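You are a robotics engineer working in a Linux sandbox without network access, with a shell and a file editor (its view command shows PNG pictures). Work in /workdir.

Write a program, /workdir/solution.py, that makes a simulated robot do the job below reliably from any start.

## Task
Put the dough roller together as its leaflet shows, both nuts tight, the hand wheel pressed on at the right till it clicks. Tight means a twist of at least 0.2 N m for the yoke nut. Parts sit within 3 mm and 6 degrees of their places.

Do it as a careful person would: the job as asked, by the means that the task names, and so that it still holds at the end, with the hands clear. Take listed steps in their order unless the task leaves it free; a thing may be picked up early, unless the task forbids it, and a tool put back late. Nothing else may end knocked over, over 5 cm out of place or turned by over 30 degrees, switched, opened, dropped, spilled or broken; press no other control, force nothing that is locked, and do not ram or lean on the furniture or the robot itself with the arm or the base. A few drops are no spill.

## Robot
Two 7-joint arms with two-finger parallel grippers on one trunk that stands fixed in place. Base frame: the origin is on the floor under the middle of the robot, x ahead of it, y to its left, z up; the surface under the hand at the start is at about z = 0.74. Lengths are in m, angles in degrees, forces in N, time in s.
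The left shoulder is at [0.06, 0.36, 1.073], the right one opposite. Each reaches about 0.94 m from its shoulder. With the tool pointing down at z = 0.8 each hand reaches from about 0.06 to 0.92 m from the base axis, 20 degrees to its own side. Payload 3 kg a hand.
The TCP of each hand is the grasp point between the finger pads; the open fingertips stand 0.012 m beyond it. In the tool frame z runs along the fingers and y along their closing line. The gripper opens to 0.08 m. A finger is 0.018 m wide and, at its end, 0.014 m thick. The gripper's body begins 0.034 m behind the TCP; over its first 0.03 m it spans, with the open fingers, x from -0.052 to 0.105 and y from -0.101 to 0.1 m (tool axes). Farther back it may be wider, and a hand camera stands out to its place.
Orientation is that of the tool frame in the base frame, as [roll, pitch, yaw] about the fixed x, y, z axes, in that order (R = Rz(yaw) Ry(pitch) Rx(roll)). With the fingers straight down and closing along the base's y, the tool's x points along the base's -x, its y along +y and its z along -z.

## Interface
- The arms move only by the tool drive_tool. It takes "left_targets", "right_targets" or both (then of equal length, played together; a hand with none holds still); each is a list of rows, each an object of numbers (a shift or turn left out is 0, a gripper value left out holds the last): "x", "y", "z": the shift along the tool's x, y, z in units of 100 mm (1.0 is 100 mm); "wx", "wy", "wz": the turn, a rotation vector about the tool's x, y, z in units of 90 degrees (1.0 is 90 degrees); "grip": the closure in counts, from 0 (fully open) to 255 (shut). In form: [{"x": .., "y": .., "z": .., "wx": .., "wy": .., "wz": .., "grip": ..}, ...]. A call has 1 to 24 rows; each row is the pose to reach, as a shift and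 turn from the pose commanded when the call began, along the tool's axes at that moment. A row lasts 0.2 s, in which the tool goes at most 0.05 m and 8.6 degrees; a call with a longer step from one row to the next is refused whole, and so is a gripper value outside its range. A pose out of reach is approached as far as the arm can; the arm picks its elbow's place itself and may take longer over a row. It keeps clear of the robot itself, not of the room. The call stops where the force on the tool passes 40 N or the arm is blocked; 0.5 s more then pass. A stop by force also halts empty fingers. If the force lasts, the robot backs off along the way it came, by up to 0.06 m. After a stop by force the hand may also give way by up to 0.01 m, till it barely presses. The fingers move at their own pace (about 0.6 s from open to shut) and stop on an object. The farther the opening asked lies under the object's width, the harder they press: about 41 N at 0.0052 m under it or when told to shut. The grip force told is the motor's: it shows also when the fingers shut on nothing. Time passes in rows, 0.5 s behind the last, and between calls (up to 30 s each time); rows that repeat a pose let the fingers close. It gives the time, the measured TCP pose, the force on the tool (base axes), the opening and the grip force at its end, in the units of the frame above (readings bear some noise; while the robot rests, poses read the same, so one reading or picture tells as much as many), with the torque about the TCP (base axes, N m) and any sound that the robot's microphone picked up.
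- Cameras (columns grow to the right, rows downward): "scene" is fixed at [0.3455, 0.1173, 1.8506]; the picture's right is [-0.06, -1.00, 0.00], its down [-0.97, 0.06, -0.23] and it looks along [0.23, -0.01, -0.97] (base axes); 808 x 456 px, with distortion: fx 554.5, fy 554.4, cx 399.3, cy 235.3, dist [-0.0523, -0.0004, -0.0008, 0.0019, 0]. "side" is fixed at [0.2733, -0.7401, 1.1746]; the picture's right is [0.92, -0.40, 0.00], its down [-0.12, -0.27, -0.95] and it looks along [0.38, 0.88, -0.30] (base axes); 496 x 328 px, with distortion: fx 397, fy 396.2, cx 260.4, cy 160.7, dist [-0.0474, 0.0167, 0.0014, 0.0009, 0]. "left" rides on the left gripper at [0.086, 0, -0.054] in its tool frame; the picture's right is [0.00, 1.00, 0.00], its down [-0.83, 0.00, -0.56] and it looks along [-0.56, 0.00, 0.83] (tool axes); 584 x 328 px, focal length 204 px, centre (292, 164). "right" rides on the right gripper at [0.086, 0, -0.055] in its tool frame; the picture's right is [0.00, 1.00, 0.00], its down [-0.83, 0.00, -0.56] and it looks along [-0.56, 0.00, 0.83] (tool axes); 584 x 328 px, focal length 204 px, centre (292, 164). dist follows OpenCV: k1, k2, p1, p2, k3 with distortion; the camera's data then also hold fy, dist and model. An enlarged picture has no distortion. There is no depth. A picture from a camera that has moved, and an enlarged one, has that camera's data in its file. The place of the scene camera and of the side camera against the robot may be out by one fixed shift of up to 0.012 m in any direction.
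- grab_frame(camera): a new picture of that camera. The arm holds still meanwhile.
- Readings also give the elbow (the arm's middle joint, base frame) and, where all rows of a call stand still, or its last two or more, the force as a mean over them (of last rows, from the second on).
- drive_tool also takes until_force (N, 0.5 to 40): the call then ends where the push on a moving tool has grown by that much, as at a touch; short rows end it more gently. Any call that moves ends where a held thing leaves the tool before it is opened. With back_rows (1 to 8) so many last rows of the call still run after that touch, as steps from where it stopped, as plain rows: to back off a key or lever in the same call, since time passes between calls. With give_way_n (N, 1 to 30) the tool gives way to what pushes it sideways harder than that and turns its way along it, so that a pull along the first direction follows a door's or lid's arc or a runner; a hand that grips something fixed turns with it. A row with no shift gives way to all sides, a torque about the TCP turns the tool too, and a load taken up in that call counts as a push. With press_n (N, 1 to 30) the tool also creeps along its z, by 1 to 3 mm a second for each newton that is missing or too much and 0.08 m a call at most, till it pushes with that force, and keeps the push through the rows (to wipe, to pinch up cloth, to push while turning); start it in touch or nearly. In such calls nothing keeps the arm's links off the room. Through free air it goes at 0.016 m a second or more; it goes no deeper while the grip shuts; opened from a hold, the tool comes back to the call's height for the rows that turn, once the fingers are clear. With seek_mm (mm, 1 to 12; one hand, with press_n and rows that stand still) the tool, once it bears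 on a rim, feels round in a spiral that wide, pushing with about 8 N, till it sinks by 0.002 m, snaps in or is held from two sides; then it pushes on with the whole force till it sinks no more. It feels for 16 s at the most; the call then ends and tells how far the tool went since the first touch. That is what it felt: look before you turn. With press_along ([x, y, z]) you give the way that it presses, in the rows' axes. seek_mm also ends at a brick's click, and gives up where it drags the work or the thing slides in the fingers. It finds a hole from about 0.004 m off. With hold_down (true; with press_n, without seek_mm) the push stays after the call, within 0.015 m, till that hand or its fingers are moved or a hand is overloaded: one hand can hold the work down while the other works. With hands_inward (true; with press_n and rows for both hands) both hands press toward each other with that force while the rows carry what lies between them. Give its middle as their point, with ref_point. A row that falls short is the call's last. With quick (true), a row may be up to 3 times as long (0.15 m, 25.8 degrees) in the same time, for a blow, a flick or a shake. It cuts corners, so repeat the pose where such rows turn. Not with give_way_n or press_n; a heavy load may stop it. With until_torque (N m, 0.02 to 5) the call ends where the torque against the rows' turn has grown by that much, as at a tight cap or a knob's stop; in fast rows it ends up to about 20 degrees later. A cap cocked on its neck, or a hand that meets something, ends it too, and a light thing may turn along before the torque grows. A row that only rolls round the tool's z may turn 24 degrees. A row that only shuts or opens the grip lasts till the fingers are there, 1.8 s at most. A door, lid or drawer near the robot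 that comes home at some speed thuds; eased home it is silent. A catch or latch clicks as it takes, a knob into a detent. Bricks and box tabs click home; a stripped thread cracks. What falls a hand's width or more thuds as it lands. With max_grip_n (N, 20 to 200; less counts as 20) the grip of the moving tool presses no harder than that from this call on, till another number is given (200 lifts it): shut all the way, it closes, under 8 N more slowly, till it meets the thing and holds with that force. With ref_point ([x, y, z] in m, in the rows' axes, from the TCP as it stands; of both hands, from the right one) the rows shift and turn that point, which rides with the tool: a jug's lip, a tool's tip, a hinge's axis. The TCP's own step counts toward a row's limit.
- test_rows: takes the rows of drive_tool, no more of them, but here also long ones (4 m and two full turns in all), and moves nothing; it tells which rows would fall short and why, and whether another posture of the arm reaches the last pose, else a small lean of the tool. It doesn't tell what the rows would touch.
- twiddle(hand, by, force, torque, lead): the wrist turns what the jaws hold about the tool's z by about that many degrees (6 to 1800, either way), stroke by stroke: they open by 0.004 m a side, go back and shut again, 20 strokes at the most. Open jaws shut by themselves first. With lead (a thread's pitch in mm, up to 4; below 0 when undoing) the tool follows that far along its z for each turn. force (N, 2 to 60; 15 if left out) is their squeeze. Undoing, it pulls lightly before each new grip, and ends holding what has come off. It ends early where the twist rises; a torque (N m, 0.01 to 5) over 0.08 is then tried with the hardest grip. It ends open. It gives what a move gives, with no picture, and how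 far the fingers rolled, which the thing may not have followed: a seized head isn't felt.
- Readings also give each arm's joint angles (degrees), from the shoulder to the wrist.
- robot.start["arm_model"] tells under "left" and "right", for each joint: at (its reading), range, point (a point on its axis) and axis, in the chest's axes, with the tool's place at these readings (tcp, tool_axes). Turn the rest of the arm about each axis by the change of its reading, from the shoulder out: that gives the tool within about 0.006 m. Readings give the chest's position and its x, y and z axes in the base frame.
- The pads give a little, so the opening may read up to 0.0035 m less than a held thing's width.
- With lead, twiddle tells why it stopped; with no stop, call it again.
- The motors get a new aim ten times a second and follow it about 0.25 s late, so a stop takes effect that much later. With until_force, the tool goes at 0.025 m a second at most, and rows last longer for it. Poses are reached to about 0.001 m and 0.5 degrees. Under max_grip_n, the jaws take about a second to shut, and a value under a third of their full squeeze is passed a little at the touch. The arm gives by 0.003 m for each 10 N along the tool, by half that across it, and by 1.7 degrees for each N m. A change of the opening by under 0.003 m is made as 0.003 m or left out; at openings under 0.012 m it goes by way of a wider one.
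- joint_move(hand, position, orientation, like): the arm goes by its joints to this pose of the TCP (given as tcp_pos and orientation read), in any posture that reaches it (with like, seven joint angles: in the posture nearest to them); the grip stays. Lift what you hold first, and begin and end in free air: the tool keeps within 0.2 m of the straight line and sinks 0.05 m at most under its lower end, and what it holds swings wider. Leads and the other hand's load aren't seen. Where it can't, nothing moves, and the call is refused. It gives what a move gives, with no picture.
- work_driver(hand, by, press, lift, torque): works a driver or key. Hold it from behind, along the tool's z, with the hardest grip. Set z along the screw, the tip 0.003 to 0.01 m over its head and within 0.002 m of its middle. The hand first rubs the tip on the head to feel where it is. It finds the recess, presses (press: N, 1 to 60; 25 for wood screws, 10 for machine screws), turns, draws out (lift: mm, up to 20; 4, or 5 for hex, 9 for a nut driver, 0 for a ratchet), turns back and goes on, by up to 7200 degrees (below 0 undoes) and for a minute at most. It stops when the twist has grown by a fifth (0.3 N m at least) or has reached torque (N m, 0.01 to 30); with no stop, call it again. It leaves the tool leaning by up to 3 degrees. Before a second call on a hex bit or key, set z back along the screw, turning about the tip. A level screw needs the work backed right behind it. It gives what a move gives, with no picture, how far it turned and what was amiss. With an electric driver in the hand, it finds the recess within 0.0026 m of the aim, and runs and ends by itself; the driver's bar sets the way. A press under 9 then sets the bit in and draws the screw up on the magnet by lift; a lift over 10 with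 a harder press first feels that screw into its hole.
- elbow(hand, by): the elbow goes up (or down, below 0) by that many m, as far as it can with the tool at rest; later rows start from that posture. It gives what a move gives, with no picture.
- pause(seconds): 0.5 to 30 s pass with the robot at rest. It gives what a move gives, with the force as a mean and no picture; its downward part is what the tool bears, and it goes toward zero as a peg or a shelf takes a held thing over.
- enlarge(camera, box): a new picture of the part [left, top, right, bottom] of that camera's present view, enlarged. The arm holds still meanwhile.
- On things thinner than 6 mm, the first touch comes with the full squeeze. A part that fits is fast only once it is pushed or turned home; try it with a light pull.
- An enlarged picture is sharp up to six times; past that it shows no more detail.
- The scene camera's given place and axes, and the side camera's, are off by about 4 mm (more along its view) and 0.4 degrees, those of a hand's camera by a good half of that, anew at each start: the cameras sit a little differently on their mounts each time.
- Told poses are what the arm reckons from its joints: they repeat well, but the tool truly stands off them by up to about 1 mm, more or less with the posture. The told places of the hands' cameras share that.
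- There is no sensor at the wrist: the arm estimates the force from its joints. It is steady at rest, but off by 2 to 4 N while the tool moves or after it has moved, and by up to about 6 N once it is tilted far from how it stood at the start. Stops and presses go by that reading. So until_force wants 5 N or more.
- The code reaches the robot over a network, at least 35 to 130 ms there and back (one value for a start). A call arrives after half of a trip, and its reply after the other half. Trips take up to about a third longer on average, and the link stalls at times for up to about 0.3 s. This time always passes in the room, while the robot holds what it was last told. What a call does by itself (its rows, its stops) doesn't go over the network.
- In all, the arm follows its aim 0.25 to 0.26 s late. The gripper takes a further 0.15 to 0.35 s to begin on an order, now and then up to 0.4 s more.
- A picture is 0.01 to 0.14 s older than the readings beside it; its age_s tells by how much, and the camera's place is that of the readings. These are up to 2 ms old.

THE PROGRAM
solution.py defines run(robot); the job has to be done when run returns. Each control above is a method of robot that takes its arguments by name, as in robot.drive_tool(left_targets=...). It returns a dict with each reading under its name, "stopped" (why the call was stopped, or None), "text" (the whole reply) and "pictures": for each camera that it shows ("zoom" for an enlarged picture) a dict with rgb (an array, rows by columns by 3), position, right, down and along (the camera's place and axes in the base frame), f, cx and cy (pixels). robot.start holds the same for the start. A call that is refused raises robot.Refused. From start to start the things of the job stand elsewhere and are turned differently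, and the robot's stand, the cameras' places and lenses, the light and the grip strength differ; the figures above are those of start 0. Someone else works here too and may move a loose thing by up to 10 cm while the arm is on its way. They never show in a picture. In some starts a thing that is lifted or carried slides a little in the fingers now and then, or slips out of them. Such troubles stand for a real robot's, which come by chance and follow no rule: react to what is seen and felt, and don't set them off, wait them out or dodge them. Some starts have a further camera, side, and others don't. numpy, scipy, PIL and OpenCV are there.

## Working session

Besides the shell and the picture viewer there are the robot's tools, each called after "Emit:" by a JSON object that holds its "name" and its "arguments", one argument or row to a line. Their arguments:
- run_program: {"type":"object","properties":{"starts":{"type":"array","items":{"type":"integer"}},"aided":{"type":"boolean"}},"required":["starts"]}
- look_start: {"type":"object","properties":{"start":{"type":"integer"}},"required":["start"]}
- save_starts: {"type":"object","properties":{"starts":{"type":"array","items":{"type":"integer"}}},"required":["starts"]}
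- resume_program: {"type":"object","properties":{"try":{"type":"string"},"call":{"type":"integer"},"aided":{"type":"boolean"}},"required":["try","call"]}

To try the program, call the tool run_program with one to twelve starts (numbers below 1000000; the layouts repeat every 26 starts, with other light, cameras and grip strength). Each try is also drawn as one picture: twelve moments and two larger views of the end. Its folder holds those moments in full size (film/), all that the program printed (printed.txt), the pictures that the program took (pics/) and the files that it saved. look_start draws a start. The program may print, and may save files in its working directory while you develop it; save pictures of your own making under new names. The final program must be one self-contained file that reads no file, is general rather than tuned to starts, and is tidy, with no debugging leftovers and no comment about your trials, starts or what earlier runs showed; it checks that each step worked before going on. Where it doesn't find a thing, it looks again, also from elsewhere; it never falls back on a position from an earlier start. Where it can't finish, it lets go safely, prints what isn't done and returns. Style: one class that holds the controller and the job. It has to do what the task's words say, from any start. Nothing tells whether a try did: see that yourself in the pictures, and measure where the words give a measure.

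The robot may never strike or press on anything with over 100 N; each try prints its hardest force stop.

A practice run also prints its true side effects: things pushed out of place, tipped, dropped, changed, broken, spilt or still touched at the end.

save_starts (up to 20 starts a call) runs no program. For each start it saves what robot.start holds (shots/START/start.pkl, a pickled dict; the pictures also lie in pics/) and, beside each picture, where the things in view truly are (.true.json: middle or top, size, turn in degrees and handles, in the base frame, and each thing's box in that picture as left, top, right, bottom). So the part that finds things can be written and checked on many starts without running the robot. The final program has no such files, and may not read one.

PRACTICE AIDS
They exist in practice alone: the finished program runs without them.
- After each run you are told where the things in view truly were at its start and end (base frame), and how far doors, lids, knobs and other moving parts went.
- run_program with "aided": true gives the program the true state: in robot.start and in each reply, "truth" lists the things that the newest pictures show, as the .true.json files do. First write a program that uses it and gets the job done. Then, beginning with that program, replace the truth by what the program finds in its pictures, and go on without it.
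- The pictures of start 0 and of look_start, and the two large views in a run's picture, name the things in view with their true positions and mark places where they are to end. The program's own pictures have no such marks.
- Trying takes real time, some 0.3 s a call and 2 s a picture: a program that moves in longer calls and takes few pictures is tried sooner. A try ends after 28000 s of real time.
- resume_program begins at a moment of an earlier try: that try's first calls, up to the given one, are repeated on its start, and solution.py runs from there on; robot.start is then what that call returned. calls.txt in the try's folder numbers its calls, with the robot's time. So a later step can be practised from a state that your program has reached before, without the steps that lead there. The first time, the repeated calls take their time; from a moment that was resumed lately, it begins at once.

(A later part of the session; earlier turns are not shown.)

Emit:
{"name": "run_program", "arguments": {
  "starts": [0,1,4,9,6,3]
}}

```text
start 0: the program ran to its end; ended at 2608 s after 1040 calls; force stops 0; side effects: none; picture: runs/020_start0/film.png
truly, at the start (base frame, m): roller frame middle [0.687, 0.064, 0.818], turned 141.0 degrees; drive roller middle [0.765, 0.336, 0.772], turned 0.0 degrees; pressure roller middle [0.695, 0.345, 0.772], turned 0.0 degrees; bronze bearing middle [0.844, 0.387, 0.752], turned -153.0 degrees; blue spacer middle [0.503, 0.071, 0.77], turned 132.0 degrees; roller yoke middle [0.768, -0.199, 0.758], turned -80.0 degrees; dough chute middle [0.533, 0.428, 0.759], turned 118.0 degrees; bronze bearing middle [0.669, 0.213, 0.763], turned -171.0 degrees; blue spacer middle [0.527, 0.15, 0.77], turned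 -107.0 degrees; roller yoke middle [0.514, -0.054, 0.758], turned 123.0 degrees; dough chute middle [0.537, -0.184, 0.759], turned -40.0 degrees; yoke nut middle [0.658, -0.085, 0.759], turned -29.0 degrees; yoke nut middle [0.636, -0.209, 0.759], turned -163.0 degrees; hand wheel middle [0.746, -0.276, 0.792], turned 180.0 degrees
truly, at the end (base frame, m): roller frame middle [0.687, 0.063, 0.818], turned 141.0 degrees; drive roller middle [0.68, 0.069, 0.818], turned -129.0 degrees; pressure roller middle [0.688, 0.063, 0.855], turned 51.0 degrees; bronze bearing middle [0.746, 0.016, 0.808], turned 141.0 degrees; blue spacer middle [0.746, 0.016, 0.837], turned -39.0 degrees; roller yoke middle [0.745, 0.016, 0.869], turned -39.0 degrees; dough chute middle [0.657, 0.027, 0.837], turned -39.0 degrees; bronze bearing middle [0.629, 0.111, 0.808], turned 141.0 degrees; blue spacer middle [0.629, 0.111, 0.837], turned -39.0 degrees; roller yoke middle [0.629, 0.111, 0.869], turned 141.0 degrees; dough chute middle [0.718, 0.101, 0.837], turned -40.0 degrees; yoke nut middle [0.733, 0.001, 0.882], turned 139.0 degrees; yoke nut middle [0.617, 0.096, 0.882], turned -117.0 degrees; hand wheel middle [0.598, 0.136, 0.818], turned 51.0 degrees
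Stopped: a hand wheel could not be fitted. Not fitted: 1 x hand wheel
calls 1040 sim 2607 real 4481 cpu 1501 press#407 review#423 travel#435 insert#435 review#580 plan#580 review#725 plan#725 review#872 plan#872 review#902 plan#902 locate#913 review#930 plan#930 review#941 plan#941 review#963 plan#963 review#974 plan#974 review#996 plan#996 review#1018 plan#1018

start 1: the program ran to its end; ended at 1085 s after 426 calls; force stops 0; side effects: none; picture: runs/020_start1/film.png
truly, at the start (base frame, m): roller frame middle [0.668, -0.004, 0.818], turned -135.0 degrees; drive roller middle [0.92, 0.121, 0.772], turned -45.0 degrees; pressure roller middle [0.877, 0.177, 0.772], turned -45.0 degrees; bronze bearing middle [0.622, 0.132, 0.763], turned -134.0 degrees; blue spacer middle [0.859, 0.255, 0.77], turned 19.0 degrees; roller yoke middle [0.482, -0.221, 0.758], turned 38.0 degrees; dough chute middle [0.779, 0.295, 0.759], turned -124.0 degrees; bronze bearing middle [0.655, 0.192, 0.763], turned 172.0 degrees; blue spacer middle [0.486, 0.033, 0.77], turned -163.0 degrees; roller yoke middle [0.622, -0.134, 0.758], turned -138.0 degrees; dough chute middle [0.367, -0.091, 0.759], turned -139.0 degrees; yoke nut middle [0.523, -0.115, 0.759], turned -129.0 degrees; yoke nut middle [0.463, -0.152, 0.759], turned -135.0 degrees; hand wheel middle [0.473, -0.299, 0.792], turned 135.0 degrees; dough roller leaflet middle [0.823, -0.247, 0.873], turned -132.0 degrees; dough roller board middle [0.647, 0.018, 0.755], turned -135.0 degrees
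truly, at the end (base frame, m): roller frame middle [0.668, -0.003, 0.818], turned -135.0 degrees; drive roller middle [0.662, -0.01, 0.818], turned -45.0 degrees; pressure roller middle [0.668, -0.004, 0.855], turned 135.0 degrees; bronze bearing middle [0.615, -0.056, 0.808], turned -135.0 degrees; blue spacer middle [0.615, -0.057, 0.837], turned 45.0 degrees; roller yoke middle [0.615, -0.057, 0.869], turned 45.0 degrees; dough chute middle [0.634, 0.03, 0.837], turned -135.0 degrees; bronze bearing middle [0.722, 0.049, 0.808], turned -135.0 degrees; blue spacer middle [0.721, 0.049, 0.837], turned -135.0 degrees; roller yoke middle [0.721, 0.049, 0.869], turned -135.0 degrees; dough chute middle [0.367, -0.091, 0.759], turned -140.0 degrees; yoke nut middle [0.628, -0.07, 0.882], turned 66.0 degrees; yoke nut middle [0.735, 0.036, 0.882], turned 117.0 degrees; hand wheel middle [0.473, -0.298, 0.792], turned 135.0 degrees
Stopped: there is no room for the chute. Not fitted: 1 x chute, 1 x hand wheel
calls 426 sim 1085 real 1883 cpu 247 travel#129 set_down#129 review#154 sight#406 insert#406 review#419

start 4: the program ran to its end; ended at 1056 s after 595 calls; force stops 0; side effects: none; picture: runs/020_start4/film.png
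truly, at the start (base frame, m): roller frame middle [0.687, -0.014, 0.818], turned -60.0 degrees; drive roller middle [0.92, 0.121, 0.772], turned -45.0 degrees; pressure roller middle [0.877, 0.177, 0.772], turned -45.0 degrees; bronze bearing middle [0.608, 0.141, 0.763], turned 97.0 degrees; blue spacer middle [0.894, 0.378, 0.752], turned 176.0 degrees; roller yoke middle [0.532, -0.238, 0.758], turned 115.0 degrees; dough chute middle [0.728, 0.262, 0.759], turned -135.0 degrees; bronze bearing middle [0.8, 0.333, 0.763], turned -163.0 degrees; blue spacer middle [0.779, 0.151, 0.77], turned -111.0 degrees; roller yoke middle [0.453, 0.057, 0.758], turned 108.0 degrees; dough chute middle [0.403, -0.064, 0.759], turned -135.0 degrees; yoke nut middle [0.522, -0.04, 0.759], turned -20.0 degrees; yoke nut middle [0.416, -0.134, 0.759], turned -109.0 degrees; hand wheel middle [0.473, -0.299, 0.792], turned 135.0 degrees
truly, at the end (base frame, m): roller frame middle [0.687, -0.014, 0.818], turned -60.0 degrees; drive roller middle [0.91, 0.11, 0.772], turned 135.0 degrees; pressure roller middle [0.687, -0.014, 0.818], turned -150.0 degrees; bronze bearing middle [0.725, -0.079, 0.808], turned 121.0 degrees; blue spacer middle [0.894, 0.378, 0.752], turned 176.0 degrees; roller yoke middle [0.532, -0.238, 0.758], turned 115.0 degrees; dough chute middle [0.808, 0.286, 0.759], turned 120.0 degrees; bronze bearing middle [0.649, 0.051, 0.808], turned -60.0 degrees; blue spacer middle [0.529, -0.118, 0.77], turned 120.0 degrees; roller yoke middle [0.453, 0.057, 0.758], turned 108.0 degrees; dough chute middle [0.403, -0.064, 0.759], turned -135.0 degrees; yoke nut middle [0.522, -0.04, 0.759], turned -20.0 degrees; yoke nut middle [0.416, -0.134, 0.759], turned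 -108.0 degrees; hand wheel middle [0.473, -0.299, 0.792], turned 135.0 degrees
Stopped: a drive roller could not be fitted. Not fitted: 1 x drive roller, 2 x spacer, 1 x pressure roller, 2 x yoke, 2 x nut, 2 x chute, 1 x hand wheel
calls 595 sim 1056 real 4139 cpu 2218 take#135 review#158 take#168 review#191 take#201 review#224 travel#236 set_down#236 review#258 check_seat#281 review#360 locate#432 review#578

start 9: the program ran to its end; ended at 798 s after 363 calls; force stops 0; side effects: none; picture: runs/020_start9/film.png
truly, at the start (base frame, m): roller frame middle [0.668, -0.004, 0.818], turned -135.0 degrees; drive roller middle [0.92, 0.121, 0.772], turned -45.0 degrees; pressure roller middle [0.877, 0.177, 0.772], turned -45.0 degrees; bronze bearing middle [0.851, 0.384, 0.752], turned -43.0 degrees; blue spacer middle [0.595, 0.187, 0.77], turned 128.0 degrees; roller yoke middle [0.428, -0.23, 0.758], turned 145.0 degrees; dough chute middle [0.764, 0.316, 0.759], turned -121.0 degrees; bronze bearing middle [0.725, 0.204, 0.763], turned 134.0 degrees; blue spacer middle [0.747, 0.098, 0.77], turned 60.0 degrees; roller yoke middle [0.482, 0.052, 0.758], turned 114.0 degrees; dough chute middle [0.349, -0.178, 0.759], turned -173.0 degrees; yoke nut middle [0.541, -0.062, 0.759], turned -69.0 degrees; yoke nut middle [0.453, -0.131, 0.759], turned -7.0 degrees; hand wheel middle [0.473, -0.299, 0.792], turned 135.0 degrees; dough roller board middle [0.647, 0.018, 0.755], turned -135.0 degrees
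truly, at the end (base frame, m): roller frame middle [0.668, -0.003, 0.818], turned -135.0 degrees; drive roller middle [0.909, 0.11, 0.772], turned -45.0 degrees; pressure roller middle [0.416, -0.061, 0.77], turned 120.0 degrees; bronze bearing middle [0.615, -0.057, 0.808], turned 45.0 degrees; blue spacer middle [0.595, 0.187, 0.77], turned 128.0 degrees; roller yoke middle [0.428, -0.23, 0.758], turned 145.0 degrees; dough chute middle [0.764, 0.316, 0.759], turned -121.0 degrees; bronze bearing middle [0.721, 0.049, 0.808], turned -134.0 degrees; blue spacer middle [0.77, 0.206, 0.77], turned 31.0 degrees; roller yoke middle [0.482, 0.052, 0.758], turned 114.0 degrees; dough chute middle [0.349, -0.178, 0.759], turned -173.0 degrees; yoke nut middle [0.541, -0.062, 0.759], turned -69.0 degrees; yoke nut middle [0.453, -0.131, 0.759], turned -7.0 degrees; hand wheel middle [0.473, -0.299, 0.792], turned 135.0 degrees
Stopped: a drive roller could not be fitted. Not fitted: 1 x drive roller, 2 x spacer, 1 x pressure roller, 2 x yoke, 2 x nut, 2 x chute, 1 x hand wheel
calls 363 sim 785 real 2347 cpu 1080 take#147 review#170 take#180 review#203 take#340 review#363

start 6: the program ran to its end; ended at 330 s after 247 calls; force stops 0; side effects: none; picture: runs/020_start6/film.png
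truly, at the start (base frame, m): roller frame middle [0.413, 0.382, 0.818], turned 5.0 degrees; drive roller middle [0.562, 0.649, 0.772], turned 0.0 degrees; pressure roller middle [0.492, 0.658, 0.772], turned 1.0 degrees; bronze bearing middle [0.633, 0.685, 0.752], turned 10.0 degrees; blue spacer middle [0.326, 0.716, 0.77], turned -93.0 degrees; roller yoke middle [0.558, 0.13, 0.758], turned 22.0 degrees; dough chute middle [0.327, 0.612, 0.759], turned -90.0 degrees; bronze bearing middle [0.346, 0.52, 0.763], turned -123.0 degrees; blue spacer middle [0.277, 0.441, 0.77], turned 4.0 degrees; roller yoke middle [0.33, 0.237, 0.758], turned 25.0 degrees; dough chute middle [0.378, 0.041, 0.759], turned -49.0 degrees; yoke nut middle [0.441, 0.241, 0.759], turned 138.0 degrees; yoke nut middle [0.446, 0.174, 0.759], turned -110.0 degrees; hand wheel middle [0.545, 0.037, 0.792], turned -180.0 degrees; dough roller board middle [0.443, 0.383, 0.755], turned -90.0 degrees
truly, at the end (base frame, m): roller frame middle [0.412, 0.379, 0.818], turned 7.0 degrees; drive roller middle [0.562, 0.649, 0.772], turned 0.0 degrees; pressure roller middle [0.492, 0.658, 0.772], turned 0.0 degrees; bronze bearing middle [0.552, 0.204, 0.763], turned -61.0 degrees; blue spacer middle [0.326, 0.716, 0.77], turned -93.0 degrees; roller yoke middle [0.558, 0.13, 0.758], turned 22.0 degrees; dough chute middle [0.327, 0.612, 0.759], turned -90.0 degrees; bronze bearing middle [0.487, 0.388, 0.808], turned -173.0 degrees; blue spacer middle [0.277, 0.441, 0.77], turned 4.0 degrees; roller yoke middle [0.33, 0.237, 0.758], turned 25.0 degrees; dough chute middle [0.378, 0.041, 0.759], turned -49.0 degrees; yoke nut middle [0.441, 0.241, 0.759], turned 138.0 degrees; yoke nut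 middle [0.446, 0.174, 0.759], turned -110.0 degrees; hand wheel middle [0.545, 0.037, 0.792], turned 180.0 degrees
Stopped: there is no room for the bearing. Not fitted: 1 x bearing, 1 x drive roller, 2 x spacer, 1 x pressure roller, 2 x yoke, 2 x nut, 2 x chute, 1 x hand wheel
calls 247 sim 330 real 698 cpu 90 locate#98 set_down#98 review#123 insert#207 locate#217 locate#218 locate#219 locate#220 locate#223 locate#224 review#239

start 3: the program ran to its end; ended at 794 s after 455 calls; force stops 0; side effects: none; picture: runs/020_start3/film.png
truly, at the start (base frame, m): roller frame middle [0.657, -0.204, 0.818], turned 136.0 degrees; drive roller middle [0.885, -0.056, 0.772], turned -45.0 degrees; pressure roller middle [0.841, 0.0, 0.772], turned -45.0 degrees; bronze bearing middle [0.745, -0.128, 0.763], turned 3.0 degrees; blue spacer middle [0.571, -0.088, 0.77], turned 108.0 degrees; roller yoke middle [0.299, -0.323, 0.758], turned 116.0 degrees; dough chute middle [0.74, 0.104, 0.759], turned -141.0 degrees; bronze bearing middle [0.696, -0.004, 0.763], turned 135.0 degrees; blue spacer middle [0.601, 0.054, 0.77], turned 32.0 degrees; roller yoke middle [0.475, -0.368, 0.758], turned 81.0 degrees; dough chute middle [0.445, -0.138, 0.759], turned 37.0 degrees; yoke nut middle [0.491, -0.185, 0.759], turned 30.0 degrees; yoke nut middle [0.393, -0.321, 0.759], turned 113.0 degrees; hand wheel middle [0.438, -0.475, 0.792], turned 135.0 degrees; dough roller board middle [0.612, -0.159, 0.755], turned -135.0 degrees
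truly, at the end (base frame, m): roller frame middle [0.657, -0.204, 0.818], turned 136.0 degrees; drive roller middle [0.628, -0.235, 0.784], turned -2.0 degrees; pressure roller middle [0.841, 0.0, 0.772], turned -46.0 degrees; bronze bearing middle [0.711, -0.257, 0.808], turned -43.0 degrees; blue spacer middle [0.571, -0.088, 0.77], turned 108.0 degrees; roller yoke middle [0.299, -0.323, 0.758], turned 116.0 degrees; dough chute middle [0.74, 0.104, 0.759], turned -141.0 degrees; bronze bearing middle [0.603, -0.151, 0.808], turned 136.0 degrees; blue spacer middle [0.601, 0.054, 0.77], turned 32.0 degrees; roller yoke middle [0.475, -0.368, 0.758], turned 81.0 degrees; dough chute middle [0.445, -0.138, 0.759], turned 37.0 degrees; yoke nut middle [0.491, -0.185, 0.759], turned 30.0 degrees; yoke nut middle [0.393, -0.321, 0.759], turned 113.0 degrees; hand wheel middle [0.438, -0.475, 0.792], turned 135.0 degrees
Stopped: a drive roller could not be fitted. Not fitted: 1 x drive roller, 2 x spacer, 1 x pressure roller, 2 x yoke, 2 x nut, 2 x chute, 1 x hand wheel
calls 455 sim 350 real 6899 cpu 5204 travel#116 set_down#116 review#223 plan#223 review#245 plan#245 review#266 plan#266 review#287 plan#287 review#308 plan#308 review#329 plan#329 review#350 plan#350 review#371 plan#371 review#392 plan#392 review#413 plan#413 review#434 plan#434 review#455
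```

```bash
cd /workdir; python3 lg.py 020_start3 | cut -c1-420 | head -12; awk '/> plan #10[0-9]/,/> review/' runs/020_start3/log.txt | cut -c1-260 | tail -32
```

```text
<move bearing left cost 4.0 lift 28.9 w 24/40 to S(75.0 0.0 55.7 | 0.0 0.0  #38 L0.52/66 f0.4 S0.63/61,F0.58 f0.8 S0.60/56,F0.55 f0.3 f0.6 C0.40/36 [-0.35  0.03  0.09] 
<move bearing right cost 5.5 lift 0.0 w 41/57 to (706.6 2.1 762.3 | 0.0 0.0 #62 L0.57/72 f0.5 f1.4 L0.45/65 
<move bearing right cost 3.9 lift 26.9 w 24/40 to S(-75.0 0.0 55.7 | 0.0 0. #81 L0.57/55 f0.7 S0.64/68,F0.56 f0.4 S0.62/63,F0.58 f0.5 f0.1 C0.47/30 [ 0.28  0.34 -0.02] 
<move drive roller right cost 6.6 lift 0.0 w 36/52 to (494.1 -294.6 769.3 | #104 L0.50/76 f0.6 !116 drive_tool right stopped in row 13 (right hand): the held thing left the tool; the commanded pose is now the measu **travel FAILED cpu 0.** **set_down FAILED cpu ** **review #116 t177** 
None cpu 455.1 #223 **review #223 t304** 
None cpu 414.5 #245 **review #245 t350** 
None cpu 488.1 #266 **review #266 t350** 
None cpu 490.5 #287 **review #287 t350** 
None cpu 456.4 #308 **review #308 t350** 
None cpu 386.0 #329 **review #329 t350** 
None cpu 440.8 #350 **review #350 t350** 
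> plan #104 t129 [<drive roller (890.2 -50.7 769.1 | -0.0 -0.1 -135.1)>]
< plan <move drive roller right cost 6.6 lift 0.0 w 36/52 grasp (53.9 -0.9 8.6 | -173.4 23.9 2.7) to (494.1 -294.6 769.3 | -6.0 0.0 -30.0)> cpu 49.2
   . 108  (712.1 -255.3 914.2 | -179.6 -15.4 -134.6) F [-0.1, -0.3, 0.2] T [0.09, -0.07, -0.05] w 52.0
> locate #109 t165 right <drive roller (890.2 -50.7 769.1 | -0.0 -0.1 -135.1)>
   fit058 p110 drive roller 0.49/75 (890.3 -48.3 769.9 | -0.0 -0.1 -134.9) d [-1.71 -1.59  0.8  -0.   -0.02  0.11] n4
   fit059 p110 drive roller 0.50/76 (890.1 -48.5 770.2 | -0.0 -0.2 -134.9) d [ 0.25 -0.03  0.24 -0.   -0.06 -0.  ] n2
   rec060 p110 drive roller 0.50/76 (890.1 -48.5 770.2 | -0.0 -0.2 -134.9)
> take #110 t165
   . 112 9 (851.1 -85.9 778.4 | -173.3 23.6 -132.1) F [1.4, -0.2, 1.4] T [0.18, 0.11, 0.33] w 52.0
   feel left 0.6 [-0.28 -0.17  0.56]
   . 113  (851.3 -86.7 778.6 | -173.2 23.7 -132.1) F [1.3, -2.2, 1.2] T [0.25, 0.03, 0.2] w 35.4
> set_down #114 t173
    ! 116 drive_tool right stopped in row 13 (right hand): the held thing left the tool; the commanded pose is now the measured one 
 < travel FAILED cpu 0.1 right (541.3 -321.8 822.6 | -179.8 24.0 -29.8)
< set_down FAILED cpu 0.1
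> review #116 t177
```

```bash
cd /workdir && python3 lg.py 020_start1 | cut -c1-520; grep -B12 -A6 'travel FAILED' runs/020_start1/log.txt | cut -c1-260;  grep -B12 'sight FAILED' runs/020_start1/log.txt | cut -c1-200
```

```text
<move bearing left cost 3.9 lift 26.9 w 24/40 to S(-75.0 0.0 55.7 | 0.0 0.0 #52 L0.70/87 f0.5 S0.72/86,F0.66 f0.3 S0.72/80,F0.67 f1.3 f1.2 C0.54/48 [-0.23  0.66 -0.18] 
<move bearing right cost 4.0 lift 26.9 w 24/40 to S(75.0 0.0 55.7 | 0.0 0.0 #75 L0.61/59 f0.5 S0.63/70|0.69/81,F0.58 f0.4 S0.65/73,F0.68 f0.4 f0.4 C0.42/24 [ 0.08  0.51 -0.09] 
<move drive roller left cost 4.5 lift 0.0 w 10/26 to (904.5 105.4 770.9 | 0 #101 L0.45/53 f1.1 f1.1 L0.46/56 
<move drive roller left cost 8.3 lift 0.0 w 36/52 to (618.0 135.0 770.9 | - #117 L0.49/95 f0.4 !129 drive_tool left stopped in row 9 (left hand): the held thing left the tool; the commanded pose is now the measured **travel FAILED cpu 0.** **set_down FAILED cpu ** **review #129 t216** 
<move drive roller left cost 4.2 lift 0.0 w 36/52 to (618.0 135.0 770.9 | - #154 L0.45/72 f0.4 f1.5 L0.39/43 
<move drive roller left cost 0.4 lift 0.0 w 36/52 to S(0.0 0.0 66.7 | 12.0  #172 L0.47/84 f0.5 S0.62/77,F0.63 f0.9 S0.58/80,F0.67 f0.7 f0.8 C0.46/91 [-0.55  0.32 -0.1 ] 
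<move spacer left cost 0.3 lift 0.0 w 24/40 to S(-75.0 0.0 85.0 | 0.0 0.0 1 #196 L0.71/89 f0.5 S0.66/85,F0.68 f0.7 S0.63/86,F0.68 f0.7 f1.5 C0.62/61 [-0.28  0.09  0.31] 
<move spacer left cost 2.7 lift 0.0 w 24/40 to S(75.0 0.0 85.0 | 0.0 0.0 18 #219 L0.70/107 f0.4 S0.63/88,F0.58 f0.9 S0.63/86,F0.62 f0.3 f1.4 C0.69/88 [-0.28 -0.05  0.59] 
<move pressure roller left cost 2.1 lift 0.0 w 36/52 to S(0.0 0.0 103.3 | 1 #242 L0.59/104 f0.7 S0.74/78,F0.58 f0.6 S0.71/75,F0.63 f0.5 f0.4 C0.67/114 [ 0.22 -0.01  0.49] 
<move yoke right cost 0.5 lift 0.0 w 60/76 to S(75.0 0.0 116.6 | 0.0 0.0 18 #265 L0.78/130 f0.9 S0.56/91,F0.65 f0.5 S0.64/101,F0.68 f0.7 f1.4 C0.82/112 [-0.02 -0.59 -0.01] 
<move yoke left cost 1.5 lift 0.0 w 60/76 to S(-75.0 0.0 116.6 | 0.0 0.0 18 #290 L0.72/96 f1.1 S0.59/98,F0.64 f0.2 S0.60/100,F0.67 f0.6 f2.0 C0.83/116 [-0.04 -0.28  0.34] 
<move nut left cost 0.0 lift 0.0 w 28/44 to S(75.0 19.2 129.6 | 0.0 0.0 -20 #315 L0.67/59 f0.3 S0.50/38,F0.57 f0.5 S0.46/35,F0.62 f5.0 !336 twiddle left  fingers rolled: 1010.0 / strokes: 7 !337 twiddle left  fingers rolled: 900.0 / strokes: 6 !338 twiddle left the twist at the wrist rose to the torque asked for fingers rolled: 851.0 / strokes: 8 C0.47/36 [-0.11  0.11  0.37] 
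<move nut left cost 0.0 lift 0.0 w 28/44 to S(-75.0 19.2 129.6 | 0.0 0.0 40 #340 L0.66/60 f0.4 S0.47/34,F0.66 f0.6 S0.50/36,F0.67 f4.4 !360 twiddle left  fingers rolled: 1000.0 / strokes: 7 !361 twiddle left  fingers rolled: 900.0 / strokes: 6 !362 twiddle left  fingers rolled: 900.0 / strokes: 7 !363 twiddle left the twist at the wrist rose to the torque asked for fingers rolled: 320.0 / strokes: 4 C0.43/24 [ 0.25  0.09  0.49] 
<move chute left cost 0.3 lift 0.0 w 14/30 to S(0.0 -48.0 84.7 | 0.0 0.0 18 #365 L0.82/199 f0.5 S0.69/154,F0.59 f0.7 S0.66/150,F0.51 f0.5 f1.1 C0.68/168 [-0.78  0.2   0.46] 
<move chute left cost 0.5 lift 0.0 w 14/30 to S(0.0 48.0 84.7 | 0.0 0.0 180 #389 L0.83/199 f0.8 S0.66/137,F0.63 f0.4 S0.60/110,F0.03 **sight FAILED cpu 0.9** **insert FAILED cpu 1.** **review #406 t1054** f2.6
< plan <move drive roller left cost 8.3 lift 0.0 w 36/52 grasp (52.6 -2.8 8.7 | 161.3 -15.2 -174.9) to (618.0 135.0 770.9 | -18.0 0.0 60.0)> cpu 52.5
   . 121  (808.4 59.6 838.0 | 151.7 0.0 45.0) F [1.4, 1.7, 0.4] T [-0.3, -0.04, 0.01] w 52.0
> locate #122 t206 left <drive roller (904.9 106.0 771.5 | -0.0 -0.3 -134.5)>
   fit063 p123 drive roller 0.48/93 (904.8 106.5 771.5 | 0.0 -0.5 -134.8) d [-0.34 -0.35  0.06  0.   -0.17 -0.25] n4
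   fit064 p123 drive roller 0.49/95 (904.9 106.6 771.5 | 0.0 -0.6 -134.8) d [-0.04 -0.01 -0.01 -0.   -0.15 -0.05] n2
   rec065 p123 drive roller 0.48/94 (904.9 106.5 771.5 | 0.0 -0.6 -134.8)
> take #123 t206
   . 125 9 (865.5 71.4 780.9 | 161.3 -14.6 50.0) F [0.2, 1.2, 1.0] T [-0.3, -0.11, 0.05] w 52.0
   feel left 0.4 [-0.16  0.31 -0.12]
   . 126  (865.4 71.2 780.7 | 161.3 -14.6 50.0) F [-0.1, -0.5, 1.5] T [-0.26, -0.07, -0.15] w 35.6
> set_down #127 t214
    ! 129 drive_tool left stopped in row 9 (left hand): the held thing left the tool; the commanded pose is now the measured one 
 < travel FAILED cpu 0.1 left (644.5 180.9 825.0 | 179.9 -16.0 -120.2)
< set_down FAILED cpu 0.1
> review #129 t216
 > find_frame #129 t216
    fit066 p133 frame 0.56/292 (667.3 -4.6 751.4 | 0.2 -0.3 -134.9) d [-1.59 -0.06  0.01  0.    0.    0.08] n1
    fit067 p133 frame 0.55/283 (667.3 -4.6 751.4 | -0.2 0.3 45.1) d [ 0.53  1.19  0.01 -0.   -0.    0.11] n1
 > locate #133 t222 scene <pressure roller (876.4 175.8 771.0 | -0.0 0.1 45.0)>
 > sight #401 t1050
    fit236 p402 chute 0.66/137 (702.3 -39.2 899.4 | 0.1 0.5 44.5) d [-0.65 -0.15  0.52  0.39  0.13  0.07] n1
    fit237 p402 chute 0.66/136 (702.1 -39.2 899.5 | 0.2 0.6 44.4) d [-0.72 -0.05  0.63  0.44  0.19  0.01] n36
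    fit238 p402 frame 0.63/141 (667.8 -5.3 752.7 | 0.1 -0.2 -134.9) d [0.48 0.36 0.4  0.01 0.02 0.44] n1
    fit239 p402 frame 0.63/141 (667.8 -5.3 752.6 | 0.1 -0.2 -134.8) d [0.52 0.41 0.37 0.01 0.03 0.5 ] n1
   . 404 9 (677.0 -86.8 863.7 | -179.7 0.3 134.7) F [-0.1, 0.0, 3.1] T [-0.3, -0.05, 0.09] w 13.5
   feel left 0.4 [-0.22 -0.33 -0.11]
 > sight #404 t1054
    fit240 p405 chute 0.60/110 (702.2 -39.0 854.7 | -0.2 0.4 45.0) d [ 0.27  0.14  0.04  0.11  0.12 -0.02] n1
    fit241 p405 chute 0.60/110 (702.2 -39.0 854.7 | -0.2 0.5 44.9) d [ 0.28  0.2   0.07  0.1   0.16 -0.05] n36
    fit242 p405 frame 0.03/3 (667.9 -4.6 752.6 | 0.1 -0.2 -135.1) d [-0.58 -0.42 -0.07 -0.    0.   -0.21] n1
    fit243 p405 frame 0.02/-0 (667.7 -8.4 752.7 | 0.1 -0.2 -133.0) d [ 2.33  2.15  0.    0.01 -0.    1.95] n1
 < sight FAILED cpu 0.9
```

```bash
cd /workdir && ls runs/020_start1/film; sed -n '124,131p' runs/020_start1/calls.txt | cut -c1-200; for s in 4 9; do python3 lg.py 020_start$s | cut -c1-330; done; grep -A14 '> take #14[0-9]' runs/020_start9/log.txt | head -12 | cut -c1-200; grep -B8 '> take #14[0-9]' runs/020_start9/log.txt | cut -c1-200
```

```text
00_0s.png
01_26s.png
02_60s.png
03_85s.png
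04_115s.png
05_170s.png
06_270s.png
07_335s.png
08_413s.png
09_513s.png
10_892s.png
11_1085s.png
124 208.2 s drive_tool
125 210.9 s drive_tool
126 212.7 s drive_tool
127 213.6 s drive_tool
128 213.8 s test_rows
129 216.3 s drive_tool
130 220.9 s drive_tool
131 221.9 s drive_tool

<move bearing left cost 3.9 lift 26.9 w 24/40 to S(-75.0 0.0 55.7 | 0.0 0.0 #48 L0.72/93 f0.8 S0.72/80|0.74/87,F0.72 f0.5 S0.71/78,F0.71 f0.4 f0.4 C0.55/54 [-0.52 -0.28  0.24] 
<move bearing left cost 7.5 lift 28.7 w 24/40 to S(75.0 0.0 55.7 | 0.0 0.0  #72 L0.60/53 f0.4 S0.66/75,F0.62 f0.7 S0.65/69,F0.66 f0.6 f0.4 C0.49/29 [ 0.   -0.27  0.1 ] 
<move spacer left cost 1.3 lift 0.0 w 24/40 to (529.8 -116.3 769.6 | 0.0 0. #96 L0.67/84 f0.9 f2.3 L0.70/89 
<move drive roller left cost 3.2 lift 0.0 w 10/26 to (904.5 107.0 769.6 | - #112 L0.45/58 f1.2 !121 drive_tool left stopped in row 7 (left hand): the arm was blocked (forearm on something outside); the commanded po f18.0 !122 drive_tool left  the left forearm leant on something, up to 10 N / stops so far: 1 !123 drive_tool left 
<move drive roller left cost 13.5 lift 0.0 w 36/46 to (494.3 -194.0 769.3 | #124 !128 drive_tool left  stops so far: 1 !129 drive_tool left  stops so far: 1 !130 drive_tool left  stops so far: 1 !131 drive_tool left  stops so far: 1 L0.54/116 !133 drive_tool left  stops so far: 1 f14.2 !135 drive_tool left  the left forearm lean
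<move drive roller left cost 10.7 lift 0.0 w 36/46 to (615.0 138.1 769.3 |  #158 !161 drive_tool left  hardest press of base, trunk or arm so far: 33 N / stops so far: 1 !162 drive_tool left  hardest press of base, trunk or arm so far: 33 N / stops so far: 1 !163 drive_tool left  hardest press of base, trunk or arm so far: 33 N 
<move drive roller left cost 6.5 lift 0.0 w 12/28 to (872.9 75.6 770.3 | -0 #191 !194 drive_tool left  hardest press of base, trunk or arm so far: 33 N / stops so far: 2 !195 drive_tool left  hardest press of base, trunk or arm so far: 33 N / stops so far: 2 !196 drive_tool left  hardest press of base, trunk or arm so far: 33 N 
<move pressure roller left cost 2.3 lift 0.0 w 36/52 to (494.3 -194.0 769.3 #224 !227 drive_tool left  hardest press of base, trunk or arm so far: 33 N / stops so far: 2 !228 drive_tool left  hardest press of base, trunk or arm so far: 33 N / stops so far: 2 !229 drive_tool left  hardest press of base, trunk or arm so far: 33 N 
held <move pressure roller left cost 1.6 lift 0.0 w 36/0 to S(0.0 0.0 103.3 #258 !260 drive_tool left  hardest press of base, trunk or arm so far: 33 N / stops so far: 2 !261 drive_tool left  hardest press of base, trunk or arm so far: 33 N / stops so far: 2 S0.61/68,F0.57 !264 drive_tool left  hardest press of base, trunk or ar
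<move chute left cost 0.3 lift 0.0 w 14/30 to (785.0 307.6 758.3 | 0.0 0.0  #360 !363 drive_tool left  hardest press of base, trunk or arm so far: 33 N / stops so far: 2 !364 drive_tool left  hardest press of base, trunk or arm so far: 33 N / stops so far: 2 !365 drive_tool left  hardest press of base, trunk or arm so far: 33 N 
<move chute left cost 0.3 lift 0.0 w 14/30 to (721.2 201.6 758.3 | 0.0 0.0  #376 !379 drive_tool left  hardest press of base, trunk or arm so far: 33 N / stops so far: 2 !380 drive_tool left  hardest press of base, trunk or arm so far: 33 N / stops so far: 2 L0.82/205 !382 drive_tool left  hardest press of base, trunk or arm so 
<move chute left cost 0.3 lift 0.0 w 14/30 to (721.2 201.6 758.3 | 0.0 0.0  #391 !395 drive_tool left  hardest press of base, trunk or arm so far: 33 N / stops so far: 2 !396 drive_tool left  hardest press of base, trunk or arm so far: 33 N / stops so far: 2 L0.83/202 !398 drive_tool left  hardest press of base, trunk or arm so 
<move chute left cost 0.3 lift 0.0 w 14/30 to (671.7 194.6 758.3 | 0.0 0.0  #408 !411 drive_tool left  hardest press of base, trunk or arm so far: 33 N / stops so far: 2 !412 drive_tool left  hardest press of base, trunk or arm so far: 33 N / stops so far: 2 !413 drive_tool left  hardest press of base, trunk or arm so far: 33 N 
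<move pressure roller right cost 0.7 lift 0.0 w 36/52 to (494.3 -194.0 769. #424 !428 drive_tool right  hardest press of base, trunk or arm so far: 33 N / stops so far: 2 !429 drive_tool right  hardest press of base, trunk or arm so far: 33 N / stops so far: 2 !430 drive_tool right  hardest press of base, trunk or arm so far: 33
<move chute left cost 0.3 lift 0.0 w 14/30 to (806.2 286.3 758.3 | 0.0 0.0  #578 !581 drive_tool left  hardest press of base, trunk or arm so far: 33 N / stops so far: 2 !582 drive_tool left  hardest press of base, trunk or arm so far: 33 N / stops so far: 2 !583 drive_tool left  hardest press of base, trunk or arm so far: 33 N 

<move bearing left cost 3.7 lift 25.3 w 24/40 to S(-75.0 0.0 55.7 | 0.0 0.0 #44 L0.73/93 f0.6 S0.64/76,F0.69 f0.6 S0.65/72,F0.68 f1.0 f1.3 C0.58/39 [0.31 0.52 0.01 0.] 
<move bearing left cost 32.0 lift 0.0 w 34/50 to (536.2 100.9 763.6 | -90.0 #66 L0.59/54 f0.8 f2.3 L0.59/51 
<move bearing left cost 7.0 lift 0.0 w 34/50 to (366.6 -68.9 762.7 | 0.0 0. #82 L0.71/93 f0.3 f3.0 L0.64/55 
<move bearing right cost 3.9 lift 26.9 w 24/40 to S(75.0 0.0 55.7 | 0.0 0.0 #98 L0.56/58 f0.7 S0.55/48|0.60/57,F0.54 f0.8 S0.59/54,F0.58 f0.5 f0.2 C0.39/17 [-0.22 -0.44  0.22] 
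<move drive roller left cost 7.1 lift 0.0 w 12/28 to (914.6 116.0 769.6 | 0 #123 L0.45/70 f0.7 f1.9 L0.41/72 
<move drive roller left cost 10.1 lift 0.0 w 36/46 to (444.4 -33.5 769.7 |  #139 L0.49/87 !146 drive_tool left stopped in row 10 (left hand): the arm was blocked; the commanded pose is now the measured one the f7.6 !147 drive_tool left  the left forearm leant on something, up to 6 N / stops so far: 1 **take FAILED cpu 0.0** **re
<move drive roller left cost 9.9 lift 0.0 w 36/52 to (416.1 -61.8 769.7 | - #170 !173 drive_tool left  stops so far: 1 !174 drive_tool left  stops so far: 1 !175 drive_tool left  stops so far: 1 !176 drive_tool left  stops so far: 1 L0.49/89 !178 drive_tool left  stops so far: 1 !179 drive_tool left stopped in row 10 (left hand)
<move pressure roller left cost 2.1 lift 0.0 w 36/52 to (416.1 -61.8 769.7  #203 !206 drive_tool left  stops so far: 2 !207 drive_tool left  stops so far: 2 !208 drive_tool left  stops so far: 2 !209 drive_tool left  stops so far: 2 L0.58/86 !211 drive_tool left  stops so far: 2 !212 drive_tool left  stops so far: 2 f0.9 !213 dr
<move spacer left cost 1.4 lift 0.0 w 34/50 to (769.5 207.1 770.0 | 0.0 0.0 #220 !223 drive_tool left  stops so far: 2 !224 drive_tool left  stops so far: 2 !225 drive_tool left  stops so far: 2 L0.81/122 !227 drive_tool left  stops so far: 2 !228 drive_tool left  stops so far: 2 f1.0 !229 drive_tool left  stops so far: 2 !230 d
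<move spacer left cost 0.3 lift 0.0 w 24/40 to (769.5 207.1 770.0 | 0.0 0.0 #236 !239 drive_tool left  stops so far: 2 !240 drive_tool left  stops so far: 2 L0.65/77 !242 drive_tool left  stops so far: 2 !243 drive_tool left  stops so far: 2 f0.9 !244 drive_tool left  stops so far: 2 !245 drive_tool left  stops so far: 2 !247 dr
<move spacer left cost 0.3 lift 0.0 w 24/40 to (769.5 207.1 770.0 | 0.0 0.0 #251 !254 drive_tool left  stops so far: 2 !255 drive_tool left  stops so far: 2 !256 drive_tool left  stops so far: 2 L0.67/81 !258 drive_tool left  stops so far: 2 !259 drive_tool left  stops so far: 2 f0.5 !260 drive_tool left  stops so far: 2 !261 dr
<move spacer left cost 0.3 lift 0.0 w 24/40 to (769.5 207.1 770.0 | 0.0 0.0 #268 !271 drive_tool left  stops so far: 2 !272 drive_tool left  stops so far: 2 !273 drive_tool left  stops so far: 2 L0.68/85 !275 drive_tool left  stops so far: 2 !276 drive_tool left  stops so far: 2 f0.6 !277 drive_tool left  stops so far: 2 !278 dr
<move spacer left cost 0.3 lift 0.0 w 24/40 to (769.5 207.1 770.0 | 0.0 0.0 #284 !287 drive_tool left  stops so far: 2 !288 drive_tool left  stops so far: 2 !289 drive_tool left  stops so far: 2 L0.69/86 !291 drive_tool left  stops so far: 2 !292 drive_tool left  stops so far: 2 f0.6 !293 drive_tool left  stops so far: 2 !294 dr
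<move spacer left cost 0.3 lift 0.0 w 24/40 to (769.5 207.1 770.0 | 0.0 0.0 #300 !303 drive_tool left  stops so far: 2 !304 drive_tool left  stops so far: 2 L0.69/86 !306 drive_tool left  stops so far: 2 !307 drive_tool left  stops so far: 2 f1.1 !308 drive_tool left  stops so far: 2 !309 drive_tool left  stops so far: 2 !311 dr
<move spacer left cost 0.3 lift 0.0 w 24/40 to (769.5 207.1 770.0 | 0.0 0.0 #315 !318 drive_tool left  stops so far: 2 !319 drive_tool left  stops so far: 2 !320 drive_tool left  stops so far: 2 L0.68/82 !322 drive_tool left  stops so far: 2 !323 drive_tool left  stops so far: 2 f0.3 !324 drive_tool left  stops so far: 2 !325 dr
<move spacer left cost 0.3 lift 0.0 w 24/40 to (769.5 207.1 770.0 | 0.0 0.0 #331 !334 drive_tool left  stops so far: 2 !335 drive_tool left  stops so far: 2 L0.69/85 !337 drive_tool left  stops so far: 2 !338 drive_tool left  stops so far: 2 f0.5 !339 drive_tool left  stops so far: 2 !340 drive_tool left stopped in row 3 (left h
> take #144 t237
   ! 146 drive_tool left stopped in row 10 (left hand): the arm was blocked; the commanded pose is now the measured one the left forearm leant on something, up to 24 N / stops so far: 1
   . 146 9 (875.2 81.8 787.9 | 160.6 -22.6 52.9) F [1.2, -0.2, 0.9] T [-0.21, 0.24, 0.31] w 46.6
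   feel left 7.6 [-0.22  0.38 -7.62]
   ! 147 drive_tool left  the left forearm leant on something, up to 6 N / stops so far: 1
< take FAILED cpu 0.0
> review #147 t243
 > find_frame #147 t243
    ! 148 drive_tool left  stops so far: 1
    ! 149 drive_tool left  stops so far: 1
    fit074 p151 frame 0.58/420 (668.0 -3.6 752.4 | 0.1 0.1 -135.0) d [-0.24 -0.21  0.   -0.    0.    0.04] n1
    fit075 p151 frame 0.55/394 (668.0 -3.6 752.4 | -0.1 -0.1 45.0) d [ 0.24  0.23  0.    0.   -0.    0.04] n1
    rec070 p139 drive roller 0.41/72 (915.6 116.9 770.6 | -0.0 -0.1 -135.1)
> plan #139 t204 [<drive roller (915.6 116.9 770.6 | -0.0 -0.1 -135.1)>]
< plan <move drive roller left cost 10.1 lift 0.0 w 36/46 grasp (53.9 -2.7 8.3 | 160.4 -22.8 -172.2) to (444.4 -33.5 769.7 | -18.0 0.0 -150.0)> cpu 43.5
   . 142  (841.2 81.1 841.5 | 158.4 -12.9 49.9) F [1.2, -1.7, -1.0] T [0.01, 0.18, 0.21] w 46.6
> locate #143 t237 left <drive roller (915.6 116.9 770.6 | -0.0 -0.1 -135.1)>
   fit071 p144 drive roller 0.46/85 (915.7 117.7 771.6 | -0.0 -0.1 -135.0) d [-0.66 -0.55  1.01 -0.   -0.05  0.04] n4
   fit072 p144 drive roller 0.49/87 (915.6 117.8 771.9 | -0.0 -0.1 -135.0) d [-0.03 -0.1   0.32  0.   -0.02 -0.02] n2
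   rec073 p144 drive roller 0.48/86 (915.7 117.8 771.8 | -0.0 -0.2 -135.0)
> take #144 t237
```

```bash
cd /workdir && python3 lg.py 020_start6 | cut -c1-520; python3 lg.py 020_start0 | cut -c1-300 | (head -5; echo ...; tail -12); grep -B28 -A32 '> press' runs/020_start0/log.txt | head -75 | cut -c1-170
```

```text
<move bearing left cost 8.2 lift 28.9 w 24/30 to S(75.0 0.0 55.7 | 0.0 0.0  #38 L0.67/73 f0.6 S0.69/83,F0.68 f0.5 S0.67/80,F0.67 f0.4 f0.6 C0.46/23 [ 0.36 -0.67 -0.19] 
<move bearing left cost 31.9 lift 0.0 w 34/50 to (489.0 209.5 763.4 | -180. #62 L0.69/67 f0.4 f1.8 L0.63/68 
<move bearing right cost 8.8 lift 0.0 w 34/50 to (549.0 209.4 765.2 | 0.0 1 #79 L0.54/28 f0.8 f1.6 L0.15/16 **locate FAILED cpu 1.** **set_down FAILED cpu ** **review #98 t136** 
<move bearing right cost 3.9 lift 27.0 w 24/40 to S(-75.0 0.0 55.7 | 0.0 0. #123 L0.29/38 f0.3 S0.62/71,F0.58 f0.5 S0.63/67,F0.61 f0.4 f4.3 f0.8 S0.61/64,F0.60 f0.2 f4.2 f0.6 S0.65/71,F0.59 f1.5 f4.7 f0.9 S0.66/73,F0.61 f1.3 f4.6 f0.8 S0.62/69,F0.60 f0.5 f4.4 f0.5 S0.63/69,F0.60 f1.4 f4.4 f0.6 S0.62/71,F0.61 f5.9 f0.5 S0.65/74,F0.62 f2.0 f27.1 f0.9 S0.62/73,F0.61 f1.6 f4.3 f0.8 S0.63/70,F0.60 f6.9 **insert FAILED cpu 14** **review #207 t274** !208 drive_tool left  left hand out of reach, approached as far as the ar

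<move bearing left cost 3.9 lift 26.9 w 24/40 to S(75.0 0.0 55.7 | 0.0 0.0  #37 L0.73/94 f0.5 S0.69/81,F0.72 f0.9 S0.70/76,F0.72 f0.8 f1.0 C0.44/49 [ 0.17 -0.72 -0.17] 
<move bearing left cost 32.1 lift 0.0 w 24/40 to (597.7 -108.9 764.1 | -0.0 #60 L0.65/82 f1.1 f1.6 L0.74/89 
<move bearing right cost 8.8 lift 0.0 w 34/50 to (657.5 -149.2 764.7 | 0.0  #77 L0.77/104 f0.4 f2.5 L0.67/61 
<move bearing right cost 4.7 lift 33.8 w 24/40 to S(-75.0 0.0 55.7 | 0.0 0. #96 L0.72/90 f0.9 S0.68/83,F0.71 f0.4 S0.66/79,F0.67 f0.7 f1.0 C0.53/27 [ 0.26  0.65 -0.06] 
...
*review #930 t2439** 
None cpu 6.9 #941 **review #941 t2439** !945 drive_tool left  stops so far: 2 !949 drive_tool left  stops so far: 2 !950 drive_tool left  stops so far: 2 !954 drive_tool left  stops so far: 2 !955 drive_tool left  stops so far: 2 
None cpu 7.4 #963 **review #963 t2507** 
None cpu 7.4 #974 **review #974 t2507** !978 drive_tool left  stops so far: 2 !982 drive_tool left  stops so far: 2 !983 drive_tool left  stops so far: 2 !987 drive_tool left  stops so far: 2 !988 drive_tool left  stops so far: 2 
None cpu 7.1 #996 **review #996 t2549** !1000 drive_tool left  stops so far: 2 !1004 drive_tool left  stops so far: 2 !1005 drive_tool left  stops so far: 2 !1009 drive_tool left  stops so far: 2 !1010 drive_tool left  stops so far: 2 
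None cpu 7.0 #1018 **review #1018 t2578** !1022 drive_tool left  stops so far: 2 !1026 drive_tool left  stops so far: 2 !1027 drive_tool left  stops so far: 2 !1031 drive_tool left  stops so far: 2 !1032 drive_tool left  stops so far: 2
< plan <move hand wheel right cost 0.8 lift 0.0 w 11/27 grasp (24.0 35.0 4.6 | 180.0 -24.0 180.0) to S(101.8 0.0 66.7 | 0.0 0.0 0.0)> cpu 1.1
   . 373  (329.3 -417.4 1173.2 | -179.9 0.0 167.9) F [0.2, 0.4, 0.1] T [0.01, 0.03, -0.11] w 27.2
> locate #374 t865 right <hand wheel (744.0 -266.3 791.7 | -0.1 0.2 -90.1)>
   fit203 p375 hand wheel 0.39/98 (745.6 -265.9 791.7 | -1.7 0.1 -90.2) d [-0.43  1.58  0.04 -1.62 -0.18 -0.09] n4
   fit204 p375 hand wheel 0.51/103 (745.6 -265.9 791.9 | 10.2 -0.0 -90.2) d [ 0.01  0.08  0.13 11.85 -0.08  0.02] n3
   rec205 p375 hand wheel 0.38/99 (745.6 -265.8 791.7 | -0.2 0.2 -90.1)
> take #375 t865
   . 377 9 (779.0 -289.4 802.4 | 168.9 -23.8 94.4) F [0.9, 0.7, 0.4] T [0.12, 0.19, 0.07] w 27.2
   feel left 0.7 [-0.55  0.33  0.14]
   . 378  (779.0 -289.9 802.4 | 168.9 -23.5 94.3) F [-0.7, 0.9, 0.4] T [0.13, 0.07, 0.02] w 10.6
> insert #379 t876
 > sight #382 t883
    fit206 p383 hand wheel 0.48/97 (585.6 144.7 933.5 | 0.1 0.2 140.8) d [0.48 1.69 1.13 0.06 0.43 0.28] n1
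    fit207 p383 hand wheel 0.51/100 (585.5 144.6 933.8 | 0.5 0.1 140.9) d [0.41 1.86 1.37 0.44 0.33 0.35] n36
    fit208 p383 frame 0.44/102 (685.0 65.1 753.0 | 0.0 -0.2 140.8) d [ 3.01 -0.64  0.67  0.01 -0.07  0.35] n1
    fit209 p383 frame 0.40/105 (684.5 64.7 752.4 | 0.0 -0.1 140.7) d [ 3.14 -0.    0.1   0.01  0.03  0.2 ] n1
   . 385 9 (548.1 133.3 838.3 | 179.9 -23.7 -39.5) F [0.8, 0.5, -0.8] T [-0.01, 0.04, -0.19] w 10.6
   . 386 9 (548.8 133.7 823.2 | 180.0 -22.9 -39.6) F [1.0, 0.5, -0.3] T [0.05, 0.08, -0.16] w 10.6
   feel left 0.6 [0.17 0.25 0.54]
 > sight #386 t890
    fit210 p387 hand wheel 0.56/131 (587.9 144.2 820.0 | 0.0 -0.7 140.7) d [-0.06  0.31  0.55 -0.   -0.1   0.02] n1
    fit211 p387 hand wheel 0.56/132 (587.9 144.1 820.1 | 0.0 -0.7 140.7) d [-0.1   0.37  0.65 -0.01 -0.15  0.03] n36
    fit212 p387 frame 0.75/164 (685.6 65.2 753.1 | 0.1 -0.2 140.7) d [-0.42 -0.43  0.14  0.03 -0.02 -0.14] n1
    fit213 p387 frame 0.75/163 (685.6 65.2 753.0 | 0.1 -0.2 140.7) d [-0.42 -0.42  0.03  0.04 -0.02 -0.13] n1
   . 390 9 (560.0 125.8 822.9 | -179.7 -23.3 -39.7) F [0.5, 0.6, -0.3] T [0.08, 0.01, -0.14] w 10.6
   feel left 0.7 [0.55 0.09 0.41]
   . 391 9 (568.2 118.6 823.3 | 179.8 -23.6 -39.4) F [-0.4, 2.0, -0.4] T [0.0, -0.07, -0.22] w 10.6
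   feel left 0.6 [-0.55 -0.29 -0.04]
> press #391 t896
   . 392  (568.2 118.4 823.4 | 179.8 -23.6 -39.3) F [-2.5, 2.8, -1.6] T [0.02, -0.01, -0.12] w 10.6
   . 393  (568.3 118.4 823.3 | 179.8 -23.6 -39.3) F [-4.2, 3.0, -0.5] T [0.03, -0.07, -0.13] w 10.6
   . 394  (568.4 118.3 823.5 | 179.7 -23.5 -39.1) F [-6.1, 4.4, -1.8] T [0.01, -0.04, -0.11] w 10.6
   . 395  (568.4 118.2 823.3 | 179.8 -23.5 -39.1) F [-7.7, 4.9, -0.3] T [0.08, -0.03, -0.08] w 10.6
   . 396  (568.6 118.4 823.5 | 179.7 -23.4 -39.0) F [-8.9, 5.1, -1.0] T [0.09, 0.07, -0.09] w 10.6
   . 397  (569.2 118.4 822.9 | 179.8 -23.4 -38.9) F [-10.3, 5.2, -0.2] T [0.15, 0.05, -0.06] w 10.6
   . 398  (569.2 117.7 823.2 | 179.7 -23.2 -38.7) F [-12.2, 6.3, -1.4] T [0.14, 0.11, 0.01] w 10.6
   . 399  (569.2 117.5 823.3 | 179.7 -23.2 -38.6) F [-12.5, 6.6, -1.7] T [0.14, 0.13, 0.03] w 10.6
   . 400  (569.7 117.5 823.2 | 179.7 -23.1 -38.5) F [-13.9, 7.8, -2.1] T [0.16, 0.19, 0.1] w 10.6
   . 401  (569.7 117.3 823.1 | 179.7 -23.0 -38.4) F [-16.0, 9.3, -2.2] T [0.16, 0.22, 0.07] w 10.6
   . 402  (569.8 117.5 823.2 | 179.7 -23.0 -38.5) F [-17.6, 9.7, -2.1] T [0.16, 0.23, 0.04] w 10.6
   . 403  (569.9 117.4 823.0 | 179.7 -22.9 -38.5) F [-19.5, 10.5, -2.2] T [0.19, 0.24, 0.03] w 10.6
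   . 404  (569.9 117.2 823.1 | 179.7 -22.8 -38.4) F [-20.9, 11.8, -2.4] T [0.18, 0.26, 0.04] w 10.6
   . 405  (570.1 117.3 823.2 | 179.7 -22.8 -38.4) F [-22.5, 12.1, -2.4] T [0.19, 0.27, 0.0] w 10.6
   . 406  (570.1 117.2 823.2 | 179.7 -22.7 -38.3) F [-24.3, 13.0, -2.6] T [0.23, 0.29, 0.01] w 10.6
   . 407  (570.5 116.8 823.6 | 179.7 -22.5 -38.3) F [-25.3, 13.9, -2.9] T [0.24, 0.35, 0.01] w 10.6
< press FAILED cpu 0.0
  . 408  (569.4 117.6 823.5 | 179.7 -22.5 -38.3) F [0.5, 0.9, -0.5] T [-0.07, 0.03, -0.21] w 16.6
> check_seat #409 t912
   fit214 p410 frame 0.56/30 (686.5 65.0 753.0 | 0.1 -0.2 140.6) d [-0.79 -0.46 -0.06  0.    0.   -0.11] n1
   fit215 p410 frame 0.57/30 (686.7 65.1 753.1 | 0.1 -0.2 140.6) d [-0.82 -0.6  -0.03  0.    0.   -0.1 ] n1
   fit216 p410 hand wheel 0.31/42 (606.3 128.9 819.5 | 0.1 -0.2 141.0) d [ 1.02  1.75 -0.63 -0.    0.08  0.38] n9
> review #410 t912
 > find_frame #410 t912
    fit217 p414 frame 0.51/116 (686.7 63.1 753.0 | 0.1 -0.2 140.5) d [-0.57 -1.9   0.   -0.   -0.   -0.04] n1
    fit218 p414 frame 0.50/116 (686.7 63.1 753.0 | -0.1 0.2 -39.5) d [-0.58  0.95 -0.    0.    0.   -0.04] n1
 > locate #414 t918 scene <hand wheel (606.3 128.9 819.5 | 0.1 -0.2 141.0)>
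    fit219 p415 hand wheel 0.33/152 (606.3 127.7 819.5 | -0.7 -0.2 141.1) d [-0.76  0.91 -0.   -0.77 -0.01  0.12] n4
    fit220 p415 hand wheel 0.44/167 (606.4 127.8 819.5 | -38.9 -0.1 141.1) d [ -0.01  -0.16  -0.03 -38.23   0.01   0.02] n3
    rec221 p415 hand wheel 0.24/135 (613.3 128.4 792.1 | 0.1 -0.7 141.2)
 > find_parts #415 t918
  > search #415 t918
```

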